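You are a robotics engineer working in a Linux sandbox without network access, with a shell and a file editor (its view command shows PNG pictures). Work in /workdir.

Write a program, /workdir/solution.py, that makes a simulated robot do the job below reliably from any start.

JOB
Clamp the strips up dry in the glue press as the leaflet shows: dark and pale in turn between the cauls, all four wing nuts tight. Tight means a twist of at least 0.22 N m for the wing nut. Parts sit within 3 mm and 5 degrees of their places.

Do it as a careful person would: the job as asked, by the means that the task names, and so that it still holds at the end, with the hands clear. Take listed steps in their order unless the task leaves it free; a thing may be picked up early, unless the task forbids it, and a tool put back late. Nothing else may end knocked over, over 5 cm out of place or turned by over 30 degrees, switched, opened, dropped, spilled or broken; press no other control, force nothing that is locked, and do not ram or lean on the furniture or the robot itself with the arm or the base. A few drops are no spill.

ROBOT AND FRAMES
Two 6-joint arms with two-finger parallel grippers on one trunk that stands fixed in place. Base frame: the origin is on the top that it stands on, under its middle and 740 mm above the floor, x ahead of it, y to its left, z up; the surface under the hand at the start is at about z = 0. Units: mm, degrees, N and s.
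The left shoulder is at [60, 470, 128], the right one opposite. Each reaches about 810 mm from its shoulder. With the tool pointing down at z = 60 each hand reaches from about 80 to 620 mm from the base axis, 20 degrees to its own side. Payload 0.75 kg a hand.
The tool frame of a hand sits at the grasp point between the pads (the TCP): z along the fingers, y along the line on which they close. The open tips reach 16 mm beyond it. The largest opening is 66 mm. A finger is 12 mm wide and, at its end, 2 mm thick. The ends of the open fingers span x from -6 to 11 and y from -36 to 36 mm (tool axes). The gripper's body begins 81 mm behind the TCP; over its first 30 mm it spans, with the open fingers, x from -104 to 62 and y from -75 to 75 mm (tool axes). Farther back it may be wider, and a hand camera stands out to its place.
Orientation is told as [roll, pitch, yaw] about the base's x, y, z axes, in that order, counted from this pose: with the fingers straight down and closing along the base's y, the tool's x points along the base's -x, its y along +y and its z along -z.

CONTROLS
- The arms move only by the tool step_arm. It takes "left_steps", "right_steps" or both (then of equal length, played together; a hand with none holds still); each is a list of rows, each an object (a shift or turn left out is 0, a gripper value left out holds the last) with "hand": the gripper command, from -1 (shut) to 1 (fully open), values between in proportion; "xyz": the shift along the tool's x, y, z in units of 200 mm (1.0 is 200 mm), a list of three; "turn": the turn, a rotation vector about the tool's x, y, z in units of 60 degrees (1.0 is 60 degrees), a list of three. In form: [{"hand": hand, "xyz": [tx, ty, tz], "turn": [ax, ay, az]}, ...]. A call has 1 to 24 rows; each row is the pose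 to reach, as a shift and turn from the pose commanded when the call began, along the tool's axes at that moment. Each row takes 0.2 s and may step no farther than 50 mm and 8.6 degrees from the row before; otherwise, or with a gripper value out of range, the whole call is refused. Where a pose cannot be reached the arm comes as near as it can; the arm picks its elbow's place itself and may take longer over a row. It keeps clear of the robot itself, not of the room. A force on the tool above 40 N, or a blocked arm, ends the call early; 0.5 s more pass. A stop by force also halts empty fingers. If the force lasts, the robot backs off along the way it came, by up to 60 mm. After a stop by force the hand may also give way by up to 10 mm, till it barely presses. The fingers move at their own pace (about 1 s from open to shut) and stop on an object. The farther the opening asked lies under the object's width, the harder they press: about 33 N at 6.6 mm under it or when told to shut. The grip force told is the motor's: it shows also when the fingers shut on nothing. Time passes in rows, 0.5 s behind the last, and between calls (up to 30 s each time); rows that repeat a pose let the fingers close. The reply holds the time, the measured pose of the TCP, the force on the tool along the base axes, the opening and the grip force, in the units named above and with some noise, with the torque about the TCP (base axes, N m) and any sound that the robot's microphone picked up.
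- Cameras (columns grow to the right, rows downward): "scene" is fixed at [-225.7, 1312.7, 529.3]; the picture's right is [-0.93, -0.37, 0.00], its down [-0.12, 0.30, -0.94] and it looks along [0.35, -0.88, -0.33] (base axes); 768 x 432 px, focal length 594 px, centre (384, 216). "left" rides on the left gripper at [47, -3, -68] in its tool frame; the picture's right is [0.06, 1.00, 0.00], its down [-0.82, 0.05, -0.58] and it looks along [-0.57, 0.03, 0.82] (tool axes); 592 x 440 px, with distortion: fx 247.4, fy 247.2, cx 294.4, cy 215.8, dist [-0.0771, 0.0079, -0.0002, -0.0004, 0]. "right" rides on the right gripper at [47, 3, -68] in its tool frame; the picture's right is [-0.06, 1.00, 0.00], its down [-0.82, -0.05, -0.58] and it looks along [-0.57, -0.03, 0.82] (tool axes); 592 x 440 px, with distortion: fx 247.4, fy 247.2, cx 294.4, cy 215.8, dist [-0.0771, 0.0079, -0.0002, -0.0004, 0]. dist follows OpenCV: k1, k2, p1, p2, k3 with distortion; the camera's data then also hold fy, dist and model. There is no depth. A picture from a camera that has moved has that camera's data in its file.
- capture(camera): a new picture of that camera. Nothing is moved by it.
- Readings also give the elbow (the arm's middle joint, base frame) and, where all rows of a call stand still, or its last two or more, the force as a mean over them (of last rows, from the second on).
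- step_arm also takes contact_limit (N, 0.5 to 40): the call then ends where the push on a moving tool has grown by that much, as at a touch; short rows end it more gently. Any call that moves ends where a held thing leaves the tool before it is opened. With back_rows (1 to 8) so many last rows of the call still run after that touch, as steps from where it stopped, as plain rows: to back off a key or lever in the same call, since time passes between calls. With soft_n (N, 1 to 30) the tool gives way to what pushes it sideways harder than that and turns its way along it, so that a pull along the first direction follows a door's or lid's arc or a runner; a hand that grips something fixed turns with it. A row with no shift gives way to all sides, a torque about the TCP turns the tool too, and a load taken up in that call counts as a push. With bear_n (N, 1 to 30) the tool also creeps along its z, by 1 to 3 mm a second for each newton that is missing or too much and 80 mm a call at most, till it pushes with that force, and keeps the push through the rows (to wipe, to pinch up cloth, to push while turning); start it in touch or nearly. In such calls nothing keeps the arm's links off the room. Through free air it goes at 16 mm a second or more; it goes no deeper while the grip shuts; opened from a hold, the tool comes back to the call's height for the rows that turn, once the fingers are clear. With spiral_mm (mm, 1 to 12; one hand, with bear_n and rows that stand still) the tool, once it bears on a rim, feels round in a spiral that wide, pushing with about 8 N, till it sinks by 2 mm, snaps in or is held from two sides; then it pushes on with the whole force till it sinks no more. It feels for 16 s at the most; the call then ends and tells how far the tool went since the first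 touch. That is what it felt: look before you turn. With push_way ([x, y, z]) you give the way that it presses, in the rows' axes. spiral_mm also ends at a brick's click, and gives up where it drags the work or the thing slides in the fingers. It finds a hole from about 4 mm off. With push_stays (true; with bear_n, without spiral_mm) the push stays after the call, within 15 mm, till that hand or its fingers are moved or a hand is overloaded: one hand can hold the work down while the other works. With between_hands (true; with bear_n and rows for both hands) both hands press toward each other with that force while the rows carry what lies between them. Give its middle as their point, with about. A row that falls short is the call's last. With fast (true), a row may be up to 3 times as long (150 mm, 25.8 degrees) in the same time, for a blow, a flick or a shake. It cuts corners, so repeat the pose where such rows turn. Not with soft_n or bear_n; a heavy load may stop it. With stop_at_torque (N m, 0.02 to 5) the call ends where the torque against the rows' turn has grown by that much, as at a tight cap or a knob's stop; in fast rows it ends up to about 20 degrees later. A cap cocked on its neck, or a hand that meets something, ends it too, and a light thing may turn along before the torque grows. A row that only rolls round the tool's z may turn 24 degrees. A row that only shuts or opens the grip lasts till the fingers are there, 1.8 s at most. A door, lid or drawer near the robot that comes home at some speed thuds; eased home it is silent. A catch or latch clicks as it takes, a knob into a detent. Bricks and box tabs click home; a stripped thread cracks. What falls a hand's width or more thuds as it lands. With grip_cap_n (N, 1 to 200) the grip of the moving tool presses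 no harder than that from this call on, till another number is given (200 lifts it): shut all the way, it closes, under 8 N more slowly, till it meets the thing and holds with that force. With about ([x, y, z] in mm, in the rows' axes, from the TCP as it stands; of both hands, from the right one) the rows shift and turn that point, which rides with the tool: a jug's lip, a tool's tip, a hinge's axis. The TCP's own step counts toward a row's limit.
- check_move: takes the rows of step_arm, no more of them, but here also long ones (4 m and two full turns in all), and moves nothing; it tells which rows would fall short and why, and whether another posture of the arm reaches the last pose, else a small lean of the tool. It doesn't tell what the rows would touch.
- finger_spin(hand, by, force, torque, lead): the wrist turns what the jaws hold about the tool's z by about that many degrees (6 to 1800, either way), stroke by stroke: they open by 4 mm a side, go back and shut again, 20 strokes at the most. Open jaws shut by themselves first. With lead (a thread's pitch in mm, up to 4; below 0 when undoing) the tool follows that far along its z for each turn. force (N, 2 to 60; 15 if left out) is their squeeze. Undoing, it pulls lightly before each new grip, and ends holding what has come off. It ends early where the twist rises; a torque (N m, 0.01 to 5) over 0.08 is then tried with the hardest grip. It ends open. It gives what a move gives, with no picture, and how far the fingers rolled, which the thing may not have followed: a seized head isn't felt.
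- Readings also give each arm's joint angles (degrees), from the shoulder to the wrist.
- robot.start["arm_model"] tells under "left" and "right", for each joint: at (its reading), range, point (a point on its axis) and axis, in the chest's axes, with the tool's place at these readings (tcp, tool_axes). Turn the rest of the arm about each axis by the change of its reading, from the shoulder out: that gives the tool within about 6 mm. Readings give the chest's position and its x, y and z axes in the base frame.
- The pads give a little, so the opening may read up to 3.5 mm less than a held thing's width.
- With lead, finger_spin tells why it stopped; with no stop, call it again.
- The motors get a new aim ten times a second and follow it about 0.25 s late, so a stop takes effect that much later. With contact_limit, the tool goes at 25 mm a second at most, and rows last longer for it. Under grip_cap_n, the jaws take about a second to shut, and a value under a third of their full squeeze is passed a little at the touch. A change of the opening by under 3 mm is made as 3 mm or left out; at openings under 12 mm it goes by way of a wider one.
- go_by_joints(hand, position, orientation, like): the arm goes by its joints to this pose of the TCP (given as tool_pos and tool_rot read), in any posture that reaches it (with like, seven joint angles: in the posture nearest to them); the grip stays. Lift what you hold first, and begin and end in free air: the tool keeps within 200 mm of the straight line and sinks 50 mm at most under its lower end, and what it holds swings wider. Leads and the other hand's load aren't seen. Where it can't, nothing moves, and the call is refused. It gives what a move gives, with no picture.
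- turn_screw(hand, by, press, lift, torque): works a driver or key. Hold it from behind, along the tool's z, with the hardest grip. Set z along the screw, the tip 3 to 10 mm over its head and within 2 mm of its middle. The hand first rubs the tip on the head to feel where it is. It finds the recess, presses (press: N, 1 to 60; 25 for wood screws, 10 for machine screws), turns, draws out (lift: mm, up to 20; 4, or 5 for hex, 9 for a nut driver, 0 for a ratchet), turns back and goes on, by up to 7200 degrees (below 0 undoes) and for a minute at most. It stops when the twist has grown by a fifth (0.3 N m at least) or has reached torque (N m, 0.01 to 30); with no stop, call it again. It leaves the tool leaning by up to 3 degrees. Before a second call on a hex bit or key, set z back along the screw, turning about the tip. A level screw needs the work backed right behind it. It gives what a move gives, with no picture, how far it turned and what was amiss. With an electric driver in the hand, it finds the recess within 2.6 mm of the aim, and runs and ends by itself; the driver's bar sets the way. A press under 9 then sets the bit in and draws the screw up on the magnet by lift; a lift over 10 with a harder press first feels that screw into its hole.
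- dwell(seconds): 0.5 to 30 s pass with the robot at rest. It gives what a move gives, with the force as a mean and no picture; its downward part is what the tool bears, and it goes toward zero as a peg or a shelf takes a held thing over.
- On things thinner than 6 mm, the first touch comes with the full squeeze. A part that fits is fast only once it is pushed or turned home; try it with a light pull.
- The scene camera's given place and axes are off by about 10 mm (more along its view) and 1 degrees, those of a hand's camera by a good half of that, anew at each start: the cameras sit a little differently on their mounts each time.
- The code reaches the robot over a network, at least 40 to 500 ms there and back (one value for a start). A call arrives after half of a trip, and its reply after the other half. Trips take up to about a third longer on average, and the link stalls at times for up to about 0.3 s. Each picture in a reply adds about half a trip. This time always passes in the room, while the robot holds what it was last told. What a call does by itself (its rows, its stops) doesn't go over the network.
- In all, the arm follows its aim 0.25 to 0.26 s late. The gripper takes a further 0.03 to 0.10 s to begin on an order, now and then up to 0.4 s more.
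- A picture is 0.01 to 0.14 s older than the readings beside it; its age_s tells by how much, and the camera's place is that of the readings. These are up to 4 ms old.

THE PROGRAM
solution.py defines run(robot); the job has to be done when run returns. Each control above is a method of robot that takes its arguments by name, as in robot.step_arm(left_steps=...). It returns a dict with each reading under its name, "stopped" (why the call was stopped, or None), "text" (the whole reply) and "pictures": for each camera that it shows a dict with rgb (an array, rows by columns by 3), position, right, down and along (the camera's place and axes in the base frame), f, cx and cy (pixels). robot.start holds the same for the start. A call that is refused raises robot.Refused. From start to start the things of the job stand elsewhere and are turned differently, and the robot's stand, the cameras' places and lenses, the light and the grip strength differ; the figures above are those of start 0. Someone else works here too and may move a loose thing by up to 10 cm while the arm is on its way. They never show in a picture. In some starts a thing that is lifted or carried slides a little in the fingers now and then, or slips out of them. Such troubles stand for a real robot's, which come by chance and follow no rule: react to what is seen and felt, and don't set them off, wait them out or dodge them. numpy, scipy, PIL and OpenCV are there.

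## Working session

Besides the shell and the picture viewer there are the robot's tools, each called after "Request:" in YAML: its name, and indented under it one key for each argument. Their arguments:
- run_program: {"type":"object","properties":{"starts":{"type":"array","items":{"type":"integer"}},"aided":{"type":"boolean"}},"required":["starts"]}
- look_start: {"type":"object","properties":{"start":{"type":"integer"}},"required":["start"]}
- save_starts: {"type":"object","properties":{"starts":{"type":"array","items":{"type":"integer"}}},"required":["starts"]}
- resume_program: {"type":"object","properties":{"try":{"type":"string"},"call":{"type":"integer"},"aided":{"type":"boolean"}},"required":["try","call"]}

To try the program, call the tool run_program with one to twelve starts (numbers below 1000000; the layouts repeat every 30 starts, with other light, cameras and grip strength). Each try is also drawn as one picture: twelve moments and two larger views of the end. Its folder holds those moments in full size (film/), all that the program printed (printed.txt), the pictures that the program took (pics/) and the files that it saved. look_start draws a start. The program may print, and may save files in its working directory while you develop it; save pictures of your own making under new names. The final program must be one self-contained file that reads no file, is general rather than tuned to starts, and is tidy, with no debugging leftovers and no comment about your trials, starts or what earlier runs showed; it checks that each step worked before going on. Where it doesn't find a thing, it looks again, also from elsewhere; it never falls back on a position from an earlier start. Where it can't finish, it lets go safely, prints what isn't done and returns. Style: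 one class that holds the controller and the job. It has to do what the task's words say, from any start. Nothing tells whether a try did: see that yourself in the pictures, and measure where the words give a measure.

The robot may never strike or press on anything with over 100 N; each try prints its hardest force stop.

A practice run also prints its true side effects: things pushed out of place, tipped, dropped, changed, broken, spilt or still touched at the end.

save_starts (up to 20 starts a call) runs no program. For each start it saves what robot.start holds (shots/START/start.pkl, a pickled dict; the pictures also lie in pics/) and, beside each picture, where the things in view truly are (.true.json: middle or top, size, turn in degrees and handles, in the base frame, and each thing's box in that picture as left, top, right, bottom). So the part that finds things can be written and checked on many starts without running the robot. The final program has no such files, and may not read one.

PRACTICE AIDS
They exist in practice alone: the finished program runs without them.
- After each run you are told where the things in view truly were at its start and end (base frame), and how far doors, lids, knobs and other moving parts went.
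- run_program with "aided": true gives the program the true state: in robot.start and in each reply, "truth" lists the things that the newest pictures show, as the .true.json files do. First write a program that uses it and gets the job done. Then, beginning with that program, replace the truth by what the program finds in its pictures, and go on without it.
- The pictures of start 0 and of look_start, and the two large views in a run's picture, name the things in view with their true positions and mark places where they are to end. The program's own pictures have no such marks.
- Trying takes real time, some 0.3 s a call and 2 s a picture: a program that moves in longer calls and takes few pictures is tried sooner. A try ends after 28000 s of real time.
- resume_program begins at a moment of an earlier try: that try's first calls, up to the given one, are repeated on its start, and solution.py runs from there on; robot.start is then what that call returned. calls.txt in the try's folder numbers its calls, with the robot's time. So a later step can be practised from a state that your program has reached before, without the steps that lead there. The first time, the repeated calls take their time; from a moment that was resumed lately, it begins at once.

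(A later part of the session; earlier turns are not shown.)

```bash
cd /workdir; cat src/p6* src/p7*
```

```text
    # ------------------------------------------------------------ planning

    def obstacles(self, arm=None, but=None):
        """Points on everything that an arm has to keep off."""
        bodies = [(self.where(thing), thing.shape) for thing in self.things if thing is not but and not thing.holder]
        bodies += [(frame((60, y, 0)), ARM_FOOT) for y in (470, -470)] + [(np.eye(4), MAST)]
        if self.press and not self.named("leaflet"):
            bodies += [(shifted(self.press.pose, (260, y, 0)), LEAFLET) for y in (60, -60)]
        if arm:
            other = self.other(arm)
            bodies += [(self.tool(other) @ pose, shape) for pose, shape in hand_parts(other.width)]
        return np.vstack([apply(pose, shape.cloud) for pose, shape in bodies])

    def room(self, cloud, tool, width, load=None):
        """Clearance of the hand, and of what it holds, from a cloud, the table and the side walls."""
        parts = [(tool @ pose, shape) for pose, shape in hand_parts(width) + ([(load.pose, load.shape)] if load else [])]
        corners = np.vstack([apply(pose, shape.corners) for pose, shape in parts])
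        floor, walls = corners[:, 2].min(), [arm.wall - (arm.side * corners[:, 1]).max() for arm in self.arms]
        return min(gap_to(cloud, parts), max(floor, min(3 * floor, 6)), *walls)

    def within_reach(self, arm, tool):
        """The pose drawn toward the shoulder till the arm reaches it with ease."""
        inward = unit((arm.base.pose[:3, 3] - apply(tool, (0, 0, -HAND_LENGTH))) * (1, 1, 0))
        for distance in range(0, 300, 5):
            if self.solve(arm, shifted(tool, distance * inward))[1] < REACH - 5:
                return shifted(tool, distance * inward)
        return tool

    def route(self, arm, goal, width):
        """Legs that lead to a pose: away from the start, across, and in to the goal."""
        cloud, load, start = self.obstacles(arm), self.held(arm), self.tool(arm)
        ends = [(pose[:3, 3], self.room(cloud, pose, width, load)) for pose in (start, goal)]

        def clear(leg, limits, widening=0.0, least=-math.inf):
            for tool in (self.tool(arm, leg[k]) for k in self.random.permutation(len(leg))):
                needed = min(20, *(gap - 1.5 + widening * size(tool[:3, 3] - at) for at, gap in limits))
                if self.room(cloud, tool, width, load) < max(needed, least):
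                    return False
            return True

        def ways_out(pose):
            yield 0, [self.joints_for(arm, pose)]
            ways = [(UP, 0), (-pose[:3, 2], 5)] + [(unit(turned(z=a)[:3, 0] + 2 * UP), 60) for a in range(0, 360, 90)]
            for (way, extra), distance in itertools.product(ways, (30, 60, 100, 150, 210)):
                try:
                    top = self.within_reach(arm, shifted(pose, distance * way))
                    yield distance + extra, [self.joints_for(arm, pose)] + self.straight(arm, pose, top)
                except NoWay:
                    continue

        if ends[1][1] < 0:
            raise NoWay("the hand has no room")
        outs, ins, checked = list(ways_out(start)), list(ways_out(goal)), {}
        for (_, out), (_, back) in sorted(itertools.product(outs, ins), key=lambda pair: pair[0][0] + pair[1][0]):
            for leg, end in zip((out, back), ends):
                if id(leg) not in checked:
                    checked[id(leg)] = clear(leg[1:], [end])
            if checked[id(out)] and checked[id(back)]:
                swing = np.abs(back[-1] - out[-1]) @ (9, 8, 7, 3, 4, 2)
                across = list(np.linspace(out[-1], back[-1], int(swing / 18) + 2)[1:])
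                if all(self.reserve(arm, q) > 0 for q in across) and clear(across, ends, 0.15, 0.5):
                    return [leg for leg in (out[1:], across, back[-2::-1]) if leg]
        raise NoWay("the arm has no clear way")

    def viewpoint(self, arm, target, distance, facing, slant, clearance=25):
        """The free pose nearest to the one asked from which the camera has target just ahead of the fingers."""
        cloud, options = self.obstacles(), []
        for swing, tip, back in itertools.product(range(-180, 180, 15), range(-10, 41, 10), (1, 1.25, 1.6)):
            tool = hand_pose((0, 0, 0), facing + swing, slant + tip - 12)
            ray = apply(tool @ turned(y=-12), UP)
            tool = shifted(tool, target - back * distance * ray - apply(tool, arm.mount.pose[:3, 3]))
            if slant + tip <= 65:
                options.append(((swing / 30) ** 2 + (tip / 12) ** 2 + 8 * (back - 1) + self.strain(arm, tool) / 2, tool))
        for cost, tool in sorted(options, key=lambda option: option[0]):
            if cost < math.inf and self.room(cloud, tool, OPEN, self.held(arm)) >= clearance:
                return cost, tool
        return math.inf, None

    def peek(self, arm, target, distance, swing=0, slant=15, facing=None):
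        """Go and look at a point; swing turns the camera from the arm's own direction."""
        target = np.array(target, float)
        if facing is None:
            facing = heading(target - arm.shoulder[:3, 3]) + arm.side * swing
        tool = self.viewpoint(arm, target, distance, facing, slant)[1]
        if tool is None:
            raise NoWay("there is no place to look from")
        self.travel(arm, tool, None if self.held(arm) else OPEN)
        return self.look(arm) if self.rack else self.snap(arm)

    def nearest_arm(self, point):
        return min(self.arms, key=lambda arm: size(point[:2] - arm.shoulder[:2, 3]) - 40 * arm.at_work)

    def level(self, points):
        """Height of the highest bare surface under some points."""
        for fixture, half, top in ((self.press, (62, 125), PRESS_TOP), (self.rack, (50, 160), RACK_TOP)):
            if (np.abs(apply(inverse(fixture.pose), points)[..., :2]) < half).all(-1).any():
                return top
        return 0.0

    def plan(self, thing, grips, goals, arms=None):
        """The easiest arm, grip and goal for moving a thing, or None."""
        def room_above(tool, opening, heights):
            near, gap = cloud[np.abs(cloud[:, 1] - tool[1, 3]) < 230], math.inf
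            for height in heights:
                gap = gap if gap < 1.2 else min(gap, self.room(near, shifted(tool, height * UP), opening))
            return gap

        def hidden(arm, grip, goal):
            pose = shifted(goal.pose, goal.rise / 2 * UP)
            eye = (pose @ grip @ arm.mount.pose)[:3, 3]
            return 1 - visible(eye, apply(pose, thing.shape.keys), [(self.press.pose, PRESS)]).mean()

        cloud, level, options = self.obstacles(but=thing), self.level(apply(thing.pose, thing.shape.corners)), []
        for grip in grips:
            tool = thing.pose @ grip.tool
            lift = level + 1.6 - apply(tool, box((-1.3, 8.5), (-grip.opening / 2, grip.opening / 2), [FINGERTIP]))[:, 2].min()
            if tool[2, 2] > -0.5 or lift > grip.play:
                continue
            tool = shifted(tool, max(lift, 0) * UP)
            for arm in arms or self.arms:
                pick = Record(arm=arm, grip=inverse(thing.pose) @ tool, width=grip.width, opening=grip.opening, gap=None)
                cost = grip.cost + (self.strain(arm, tool) + self.strain(arm, shifted(tool, HOVER * UP))) / 2
                for goal in goals if cost < math.inf else ():
                    end = goal.pose @ pick.grip
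                    if end[2, 2] < -0.5:
                        strain = (self.strain(arm, end) + self.strain(arm, shifted(end, goal.rise * UP))) / 2
                        options.append((cost + strain + goal.cost + 0.3 * self.other(arm).at_work, pick, goal))
        best = None
        for cost, pick, goal in sorted(options, key=lambda option: option[0]):
            if cost >= (best.cost if best else math.inf):
                break
            if pick.gap is None:
                pick.gap = room_above(thing.pose @ pick.grip, pick.opening, (0, 12, 28, HOVER))
            for fall in np.arange(0, goal.spare + 1, 4) if pick.gap > 1.2 else ():
                gap = room_above(goal.pose @ pick.grip, pick.opening, np.linspace(fall, goal.rise, 4))
                total = (cost + fall / 10 + max(0, 5 - pick.gap) + max(0, 6 - gap) / 2
                         + 8 * hidden(pick.arm, pick.grip, goal))
                if gap > 1.2 and total < (best.cost if best else math.inf):
                    best = Record(**vars(pick), thing=thing, origin=thing.pose, goal=goal, fall=fall, cost=total)
                if gap > 6:
                    break
        return best

    # ------------------------------------------------------- finding things

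    def find_press(self):
        for (x, y), arm in itertools.product(((250, 0), (330, 80), (180, -80)), self.arms):
            view = self.peek(arm, (x, y + arm.side * 30, 0), 370, slant=20, facing=0)
            for pose in self.scan([view], PRESS, yawed(21, 3), (270, 0), (180, 280), 3, step=4):
                fit = self.confirm([view], stand_in(PRESS), pose, (6, 6, 12, 3, 3, 3))
                if fit.match > SURE and fit.count > 80:
                    self.press = self.new_thing("press", PRESS, frame(fit.pose[:3, 3] * (1, 1, 0),
                                                (0, 0, heading(fit.pose[:, 0]))), flat(20, 4))
                    self.measure(view, self.press)
                    return [view]
        raise Trouble("the press was not found")

    def tour(self, arm):
        """Pictures of the press from all round, of the arm's side of the table, and of the fingers."""
        views, centre = [], apply(self.press.pose, (0, 0, PRESS_TOP))
        for distance, swing, slant in ((330, 50, 15), (290, -50, 15), (300, -125, 5), (290, 0, 40),
                                       (270, 135, 5), (270, 65, 30)):
            for view in self.pictures(arm, [(centre + (0, arm.side * 25, 0), distance, swing, slant)]):
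                self.measure(view, self.press, SURE)
                views.append(view)
        views += self.pictures(arm, [(centre + (170, arm.side * 70, 0), 300, 30, 35)]) + self.sweep(arm, 0)
        self.travel(arm, hand_pose((380, arm.side * 440, 300), tilt=50))
        for width in (18, OPEN):
            self.set_fingers(arm, width)
            views.append(self.snap(arm))
            views[-1].fingers = True
        return views

    def sweep(self, arm, shift):
        """Pictures that cover the arm's side of the table, the first of them looking outward."""
        inner = self.press.pose[1, 3] + arm.side * 220
        rows = np.linspace(arm.side * 430, inner, 2 + (arm.side * inner < 180))
        spots = [(350, arm.side * 560, 90 * arm.side, 25)] + [(330, y, -90 * arm.side, 10) for y in rows]
        spots += [(x, arm.side * 380, 0, 10) for x in (440, 240)]
        return self.pictures(arm, [((x + shift, y + shift, 0), 370, 0, slant, facing + shift)
                                   for x, y, facing, slant in spots])

    def find_wall(self, arm, views):
        """How far out the table is free on an arm's side."""
        foot = Record(edges=line((-200, 0, 0), (200, 0, 0), (0, -arm.side, 0)), planes=[], rounds=(),
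                      centre=np.zeros(3), radius=200.0)
        outermost = max((arm.side * apply(thing.pose, thing.shape.corners)[:, 1]).max() for thing in self.things)
        nearest = max(outermost + 8, 570)
        for pose in self.scan(views, foot, yawed(3, 1), (370, arm.side * (nearest + 130)), (1, 130), 1, 0.4):
            return arm.side * pose[1, 3] - 8
        return nearest + 120

    def calibrate(self, views):
        """Work the arms' errors out anew from stored views, starting from the present estimate."""
        now = [arm.q for arm in self.arms]
        for arm in self.arms:
            self.doubt_arm(arm)
        for thing in self.things:
            self.assume(thing, thing.pose, flat(8, 2))
        for view in views:
            self.note_joints(view.arm, view.q)
            if hasattr(view, "fingers"):
                fingers = Record(shape=finger_outline(view.width), slot=None, holder=view.arm, pose=np.eye(4),
                                 pivot=np.zeros(3))
                view.fingers = self.measure(view, fingers, SURE)
            else:
                for thing in self.things:
                    self.measure(view, thing, SURE)
        for arm, q in zip(self.arms, now):
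            self.note_joints(arm, q)
            self.assume(arm.slack, np.eye(4), SLACK)
        for view in views:
            view.camera = self.tool(view.arm, view.q) @ view.arm.mount.pose

    def identify(self, views, thing, pose, spread, least):
        """The name of what the views show of this shape near a pose (None if nothing), and its fit."""
        fit = self.confirm(views, thing, pose, spread)
        colour = self.colour(fit.views, thing, fit.pose) if fit.match > least and fit.count > 35 else None
        return None if colour is None else part_name(thing.shape, colour), fit

    def make_sure(self, fit, shape):
        """Identify a small part strictly, from closer by if it was only seen from afar."""
        point, views = apply(fit.pose, shape.centre), fit.views
        if fit.match < FAIR + 0.05 or min(size(view.camera[:3, 3] - point) for view in views) > 190:
            views = self.pictures(self.nearest_arm(point), [(point, 160, swing, 20) for swing in (-40, 50)]) or views
        return self.identify(views, stand_in(shape), fit.pose, LOOSE, FAIR)

    def spot(self, views, shape, centre, span, levels, spread):
        """Names and poses of the things of a shape in an area that are not known yet, the surest first."""
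        def is_new(pose):
            return all(size(apply(pose, shape.centre) - point) > 20 for point in taken)

        taken = [apply(thing.pose, thing.shape.centre) for thing in self.things if not (thing.holder or thing.lost)]
        small, found = shape in SMALL_PARTS, []
        for level in levels:
            rests = [shifted(rest, level * UP) for rest in shape.rests]
            found += [self.identify(views, stand_in(shape), pose, spread, SEEN if small else SURE)
                      for pose in self.scan(views, shape, rests, centre, span, 12, 0.1, 1.25 if small else 2.5)
                      if is_new(pose)]
        for name, fit in sorted(found, key=lambda each: -each[1].match):
            if name and is_new(fit.pose):
                name, fit = self.make_sure(fit, shape) if small else (name, fit)
                taken.append(apply(fit.pose, shape.centre))
                if name:
                    yield name, fit.pose

    def named(self, name):
        return [thing for thing in self.things if thing.name == name]

    def survey(self):
        """Calibrate both arms and find the press, the rack and the planks."""
        self.things, self.press, self.rack = [], None, None
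        for arm in self.arms:
            self.park(arm)
        views = self.find_press()
        for arm in self.arms:
            views += self.tour(arm)
        self.calibrate(views)
        table = [view for view in views if not hasattr(view, "fingers")]
        if not all(any(getattr(view, "fingers", None) for view in views if view.arm is arm) for arm in self.arms):
            raise Trouble("the fingers were not seen")
        for shift in (40, -40, None):
            behind = self.press.pose[:2, 3] + (205, 0)
            for pose in () if self.rack else self.scan(table, RACK, yawed(20, 2), behind, (100, 150), 1):
                fit = self.confirm(table, stand_in(RACK), pose, flat(3, 2))
                if fit.match > SEEN:
                    self.rack = self.new_thing("rack", RACK, fit.pose, flat(2, 1))
            for shape in (STRIP, BATTEN):
                for name, pose in self.spot(table, shape, *WHOLE_TABLE, [0], (2, 2, 1, 0.1, 0.1, 2)):
                    if len(self.named(name)) < PLANKS[name][1]:
                        pose[2, 3] = PLANKS[name][0].thickness / 2
                        self.new_thing(name, PLANKS[name][0], pose, flat(2, 1))
            if self.rack and all(len(self.named(name)) == count for name, (_, count) in PLANKS.items()):
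                break
            if shift is None:
                raise Trouble("not all the parts were found")
            for arm in self.arms:
                more = self.sweep(arm, shift)
                more += self.pictures(arm, [(apply(self.press.pose, (130, shift, 0)), 300, shift, 25)])
                views, table = views + more, table + more
        self.calibrate(views)
        for arm in self.arms:
            arm.wall = self.find_wall(arm, table)
        self.find_leaflet(table)
        self.add_small_parts()

    def find_leaflet(self, views):
        """The leaflet leans behind the rack; unless it is seen, the hands keep well away from there."""
        fit = max((self.confirm(views, stand_in(LEAFLET), self.rack.pose @ frame((80, y, 0)), (10, 30, 1, 0.1, 1, 2.5))
                   for y in (-60, 0, 60)), key=lambda fit: fit.match)
        if fit.match > SURE:
            self.new_thing("leaflet", LEAFLET, fit.pose, GRAIN)

    def add_small_parts(self):
        """Expect the pins and washers at their seats on the rack; each is looked for before it is taken."""
        for shape, seat in [(PIN, (0, y, 54)) for y in (140, -140)] + [(WASHER, (-28, y, 27.7)) for y in RACK_ROW]:
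            self.new_thing(SMALL_PARTS[shape], shape, self.rack.pose @ frame(seat), flat(2, 0))

    def find_nuts(self):
        """Search for the wing nuts, which may stand or lie anywhere on the rack."""
        for y in RACK_ROW[len(self.named("wing nut")):]:
            self.new_thing("wing nut", NUT, self.rack.pose @ frame((22, y, RACK_TOP)), GRAIN).lost = True
        self.find_lost()

    def pictures(self, arm, shots):
        """Views for those of the shots (arguments of peek) that the arm can get to."""
        views = []
        for shot in shots:
            with contextlib.suppress(NoWay):
                views.append(self.peek(arm, *shot))
        return views

    def searches(self, thing):
        """Ever wider sets of views for a lost thing, each with the middle, size and levels of its area."""
        point, small = thing.pose[:3, 3].copy(), thing.shape in SMALL_PARTS
        levels = (0, RACK_TOP + 3, PRESS_TOP) if small else (0, 10, 20)
        if small and self.level(point) == RACK_TOP:
            views = [view for arm in self.arms for view in self.pictures(arm, [
                (apply(self.rack.pose, (15, arm.side * y, 27)), 140, swing, 30) for y, swing in ((100, -30), (35, 30))])]
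            yield views, self.rack.pose[:2, 3], (85, 185), [RACK_TOP]
            yield views, self.rack.pose[:2, 3], (120, 220), levels
        point[2] = min(point[2], 70 if self.level(point) == PRESS_TOP else 10)
        arm = self.nearest_arm(point)
        views = self.pictures(arm, [(point, 190 if small else 290, swing, 12) for swing in (60, 0, -60)])
        yield views, point, (130, 130), levels
        for arm in self.arms if small else ():
            around = [point + 130 * turned(z=angle)[:3, 0] for angle in range(0, 360, 45)]
            views = views + self.pictures(arm, [(spot * (1, 1, 0), 230, 0, 10) for spot in around
                                                if arm.side * spot[1] > -150 and spot[0] > 80])
        if small:
            yield views, point, (280, 280), levels
        for shift in (30, -30):
            views = []
            for arm in self.arms:
                views += self.sweep(arm, shift)
                views += self.pictures(arm, [(apply(self.press.pose, (x, 0, 0)), 300, shift, 20) for x in (0, 130)])
            yield views, *(((340, 0), (260, 520)) if small else WHOLE_TABLE), levels

    def find_again(self, thing):
        """Search for a thing that is not where it was, and for others of its name that are lost."""
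        def missing():
            return [each for each in self.named(thing.name) if each.lost]

        thing.lost = True
        for views, centre, span, levels in self.searches(thing):
            for each in missing() if views else ():
                self.follow_leads(views, each)
            for name, pose in self.spot(views, thing.shape, centre, span, levels, LOOSE) if views and missing() else ():
                if name == thing.name:
                    found = min(missing(), key=lambda each: size(each.pose[:3, 3] - pose[:3, 3]))
                    found.placed = False
                    self.rest(found, pose)
                if not missing():
                    break
            if not thing.lost:
                return
        raise Trouble(f"a {thing.name} is lost")

    def follow_leads(self, views, thing):
        """See whether a lost thing is where it last was, where it was to go, or where it came from."""
        leads = [(thing.pose, thing.placed)]
        if thing.plan and not thing.placed:
            leads = [(thing.plan.goal.pose, thing.plan.goal.final), (thing.plan.origin, False)] + leads
        for pose, placed in leads:
            least = FAIR if thing.shape in SMALL_PARTS else SEEN if placed else SURE
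            spins = yawed(90, 10) if thing.shape is NUT and lean(pose) < 45 else [np.eye(4)]
            name, fit = max((self.identify(views, stand_in(thing.shape, placed), pose @ spin, (1.5, 1.5, 2, 3, 3, 3), least)
                             for spin in spins), key=lambda each: each[1].match)
            if name == thing.name:
                thing.placed = placed
                return self.rest(thing, fit.pose)
        return None

    def find_lost(self):
        for thing in self.things:
            if thing.lost:
                self.find_again(thing)
```

```bash
cd /workdir; cat src/p8*
```

```text
    # ------------------------------------------------------------ handling

    def rest(self, thing, pose, shift=3.0, turn=3.0):
        """Expect a thing to rest at about this pose."""
        thing.holder, thing.lost = None, False
        if thing.shape is PIN and lean(pose) < 45:
            pose = pose if pose[2, 2] > 0 else pose @ turned(x=180)
            self.assume(thing, pose, (0.4, 0.4, 1, turn, turn, 0), (0, 0, -40))
        else:
            self.assume(thing, pose, (shift, shift, 0.3, 0.5, 0.5, turn * (thing.shape is not WASHER)), thing.shape.centre)
        if thing.shape is NUT and lean(pose) > 45:
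            # A nut on its side rolls on its hub till a wing touches.
            roll = 15 * np.r_[9 * RAD * np.cross(pose[:3, 2], UP), pose[:3, 2]]
            self.cov[thing.slot, thing.slot] += np.outer(roll, roll)

    def free_around(self, cloud, shape, pose):
        """Clearance of a thing on the table from a cloud and the side walls."""
        corners = apply(pose, shape.corners)
        return min(gap_to(cloud, [(pose, shape)], 45), *(arm.wall - (arm.side * corners[:, 1]).max() for arm in self.arms))

    def table_goals(self, shape, attitudes):
        """Goals for a small part on the barest spot of each arm's side; attitudes are (pose, yaws, cost)."""
        cloud, goals = self.obstacles(), []
        for arm in self.arms:
            spots = [(350 + x, arm.side * (400 + y), 0) for x in range(-120, 121, 30) for y in range(-210, 121, 30)]
            spot = max(spots, key=lambda spot: self.free_around(cloud, shape, frame(spot))
                       - math.hypot(spot[0] - 350, abs(spot[1]) - 400) / 30)
            goals += [make_goal(shifted(pose, spot), 35, 0, cost, False)
                      for attitude, yaws, cost in attitudes for pose in resting(shape, attitude, yaws)]
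        return goals

    def make_room(self, plank, grips, goals):
        """Slide a plank, with the fingertips on its top, to where it can be taken."""
        cloud, start, shifts = self.obstacles(but=plank), plank.pose, []
        least = min(self.free_around(cloud, plank.shape, start), 8) - 1
        for angle in range(0, 360, 30):
            for distance in range(15, 91, 15):
                shift = distance * turned(z=angle)[:3, 0]
                gap = self.free_around(cloud, plank.shape, shifted(start, shift))
                if gap < least:
                    break
                shifts.append((distance / 5 - gap, shift))
        for _, shift in sorted(shifts, key=lambda option: option[0])[:10]:
            plank.pose = shifted(start, shift)
            then = self.plan(plank, grips, goals)
            plank.pose = start
            plan = then and then.gap > 3 and self.plan(plank, touch_grips(plank.shape),
                                                       [make_goal(shifted(start, shift), 30)])
            if plan:
                if self.approach(plan):
                    self.slide(plan, shift)
                return True
        return False

    def slide(self, plan, shift):
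        arm, plank = plan.arm, plan.thing
        tool = shifted(plank.pose @ plan.grip, -6 * UP)
        self.glide(arm, shifted(tool, 14 * UP))
        self.glide(arm, tool, 8, free=False)
        self.glide(arm, shifted(tool, 1.1 * shift), 6, free=False)
        self.rise(arm, HOVER)
        self.rest(plank, shifted(plank.pose, 0.7 * shift), 0.4 * size(shift), 6)
        if not self.measure(self.look(arm), plank):
            self.find_again(plank)

    def rise(self, arm, height):
        self.glide(arm, self.within_reach(arm, shifted(self.tool(arm), height * UP)), 12)

    def approach(self, plan):
        """Bring the open hand over a thing; tell whether the thing is still as planned."""
        thing, expected = plan.thing, plan.thing.pose
        self.travel(plan.arm, shifted(expected @ plan.grip, HOVER * UP), plan.opening)
        self.rest(thing, expected)
        if not self.measure(self.look(plan.arm), thing):
            self.find_again(thing)
            return False
        return size(thing.pose[:3, 3] - expected[:3, 3]) < 5 and size(turn_between(expected, thing.pose)) < 6

    def choose(self, name, point, ways):
        """Plan for the thing of a name that is nearest to a point and can be taken; None after making room for one."""
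        things = sorted((thing for thing in self.named(name) if not thing.placed),
                        key=lambda thing: size(thing.pose[:3, 3] - point) + 10 * lean(thing.pose))
        tight = None
        for thing in things:
            plan = self.plan(thing, *ways(thing))
            if plan and (plan.gap > 2.5 or name not in PLANKS):
                return plan
            tight = tight or plan
        if name in PLANKS and any(self.make_room(thing, *ways(thing)) for thing in things):
            return None
        if tight is None:
            raise Trouble(f"there is no way to take a {name}")
        return tight

    def fetch(self, name, point, ways):
        """Pick up a thing of a name for its place at a point; ways(thing) gives the grips and the goals."""
        for _ in range(10):
            plan = self.choose(name, point, ways)
            if plan and self.approach(plan):
                self.pick(plan)
                if plan.goal.final:
                    return plan
                self.put_down(plan)
        raise Trouble(f"the hand did not get a {name}")

    @staticmethod
    def pick_pose(plan):
        """The planned tool pose, shifted and turned about the vertical as its thing has been since."""
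        planned, now = plan.origin @ plan.grip, plan.thing.pose @ plan.grip
        twist = np.r_[apply(now, PINCH) - apply(planned, PINCH), 0, 0, turn_between(planned, now)[2]]
        return twisted(planned, twist, apply(planned, PINCH))

    def pick(self, plan):
        arm, thing = plan.arm, plan.thing
        self.glide(arm, shifted(self.pick_pose(plan), 20 * UP), width=plan.opening)
        if not self.measure(self.look(arm), thing):
            thing.lost = True
            raise Trouble(f"the {thing.name} is not where it was")
        tool = self.pick_pose(plan)
        self.settle(arm, shifted(tool, 16 * UP), 1.2, tries=2)
        self.glide(arm, shifted(tool, 3 * UP), 8)
        self.glide(arm, tool, 8)
        self.settle(arm, tool, 0.8, tries=3)
        if thing.shape is WASHER and thing.pose[2, 3] - self.level(tool[:3, 3]) < 4:
            # A washer that lies flat is only caught with the fingertips right down.
            self.glide(arm, shifted(tool, -2 * UP), 4, free=False)
        self.set_fingers(arm, 0)
        if not -4.5 < arm.width - plan.width < 2.5:
            self.set_fingers(arm, plan.opening)
            thing.lost = True
            raise Trouble(f"the fingers missed the {thing.name}")
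        plan.origin, pose = thing.pose, inverse(self.tool(arm)) @ thing.pose
        thing.holder, thing.plan = arm, plan
        self.assume(thing, pose, (0.8, 1, 0.8, 1.5, 1.5, 1.5), apply(inverse(pose), PINCH))
        self.rise(arm, 35)
        self.check_hold(thing)

    def check_hold(self, thing):
        """Feel that a thing is still in the fingers, and see how it sits there unless it is hidden."""
        if thing.holder.width < thing.plan.width - 6:
            raise Trouble(f"the {thing.name} has slipped out of the fingers")
        view = self.look(thing.holder)
        if (len(self.marks(view, thing, self.where(thing), np.zeros(3)).points) > 25
                and not self.measure(view, thing, FAINT, SLIPS)):
            raise Trouble(f"the {thing.name} is not seen in the fingers")

    def present(self, thing, pose, tolerance):
        """Bring a held thing exactly to a pose in free air."""
        tool = pose @ inverse(thing.pose)
        self.glide(thing.holder, tool, 10)
        self.settle(thing.holder, tool, tolerance, apply(thing.pose, thing.shape.keys))

    def lower(self, thing, pose, speed=6):
        self.glide(thing.holder, pose @ inverse(thing.pose), speed, free=False)

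    def let_go(self, plan, pose, rise=25):
        self.set_fingers(plan.arm, plan.opening)
        self.rest(plan.thing, pose)
        self.rise(plan.arm, rise)

    def put_down(self, plan):
        """Set a held thing down on the table or the rack, and see how it has come to rest."""
        arm, thing, pose = plan.arm, plan.thing, plan.goal.pose
        tool, level = pose @ plan.grip, self.level(pose[:3, 3])
        self.travel(arm, shifted(tool, plan.goal.rise * UP))
        self.measure(self.look(arm), thing, FAINT, SLIPS)
        tool = shifted(tool, max(level - apply(tool @ thing.pose, thing.shape.corners)[:, 2].min(), -1.5) * UP)
        self.glide(arm, shifted(tool, 8 * UP), 10)
        self.settle(arm, shifted(tool, 8 * UP), 1.5, tries=2)
        self.glide(arm, shifted(tool, -0.5 * UP), 5, free=False)
        self.set_fingers(arm, plan.opening)
        self.rest(thing, pose)
        if thing.shape is NUT and lean(pose) < 45:
            self.rest(thing, frame((*pose[:2, 3], level), (0, 0, heading(pose[:, 0]))), 4, 8)
        self.glide(arm, self.tool(arm) @ frame((0, 0, -22)), 6)
        self.rise(arm, 20)
        if not self.measure(self.look(arm), thing, FAIR):
            self.find_again(thing)

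    def lay_aside(self, thing):
        """Empty the hand: a plank goes back to where it lay, or else onto the bare table like the small parts."""
        plan, cloud = thing.plan, self.obstacles()
        goals = [make_goal(plan.origin, HOVER, cost=-5, final=False)] * (thing.name in PLANKS)
        goals += self.table_goals(thing.shape, [(plan.origin, range(0, 360, 15), 0)])
        options = []
        for goal, (grip, cost) in itertools.product(goals, ((inverse(thing.pose), 0), (plan.grip, 20))):
            low, high = goal.pose @ grip, shifted(goal.pose @ grip, goal.rise * UP)
            cost += goal.cost + self.strain(plan.arm, low) + self.strain(plan.arm, high)
            if cost < math.inf:
                gap = min(self.room(cloud, low, plan.opening), self.room(cloud, high, plan.opening, thing))
                options.append((cost + 10 * max(0, 1 - gap), goal, grip))
        if not options:
            raise NoWay(f"there is no place for the {thing.name}")
        _, plan.goal, plan.grip = min(options, key=lambda option: option[0])
        self.put_down(plan)

    def poke(self, thing, entry, enough):
        """Lower a held thing gently from just above its entry pose; tell whether it sinks far enough."""
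        self.present(thing, shifted(entry, 3 * UP), 0.8)
        for push in np.arange(5, enough + 12, 3.3):
            self.lower(thing, shifted(entry, -push * UP), 4)
            self.check_hold(thing)
            sunk = apply(entry, thing.shape.keys) - apply(self.where(thing), thing.shape.keys)
            depth, centred = sunk[:, 2].min(), size(sunk[:, :2].mean(0)) < 3
            if depth > enough:
                return centred
            if push > 8 and (depth < push / 5 or not centred):
                break
        return False

    def thread(self, thing, entries, enough=3.3):
        """Start a held thing onto its posts or into its hole; entries() are its poses as it just meets them."""
        arm = thing.holder
        for _ in range(6):
            self.travel(arm, shifted(entries()[0], 20 * UP) @ inverse(thing.pose))
            self.check_hold(thing)
            self.present(thing, shifted(entries()[0], 7 * UP), 1.5)
            self.check_hold(thing)
            if all(self.poke(thing, entry, enough) for entry in entries()):
                return
            self.rise(arm, 20)
            if thing.name in LAYERS:
                with contextlib.suppress(NoWay):
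                    self.inspect()
        raise Trouble(f"the {thing.name} does not go in")
```

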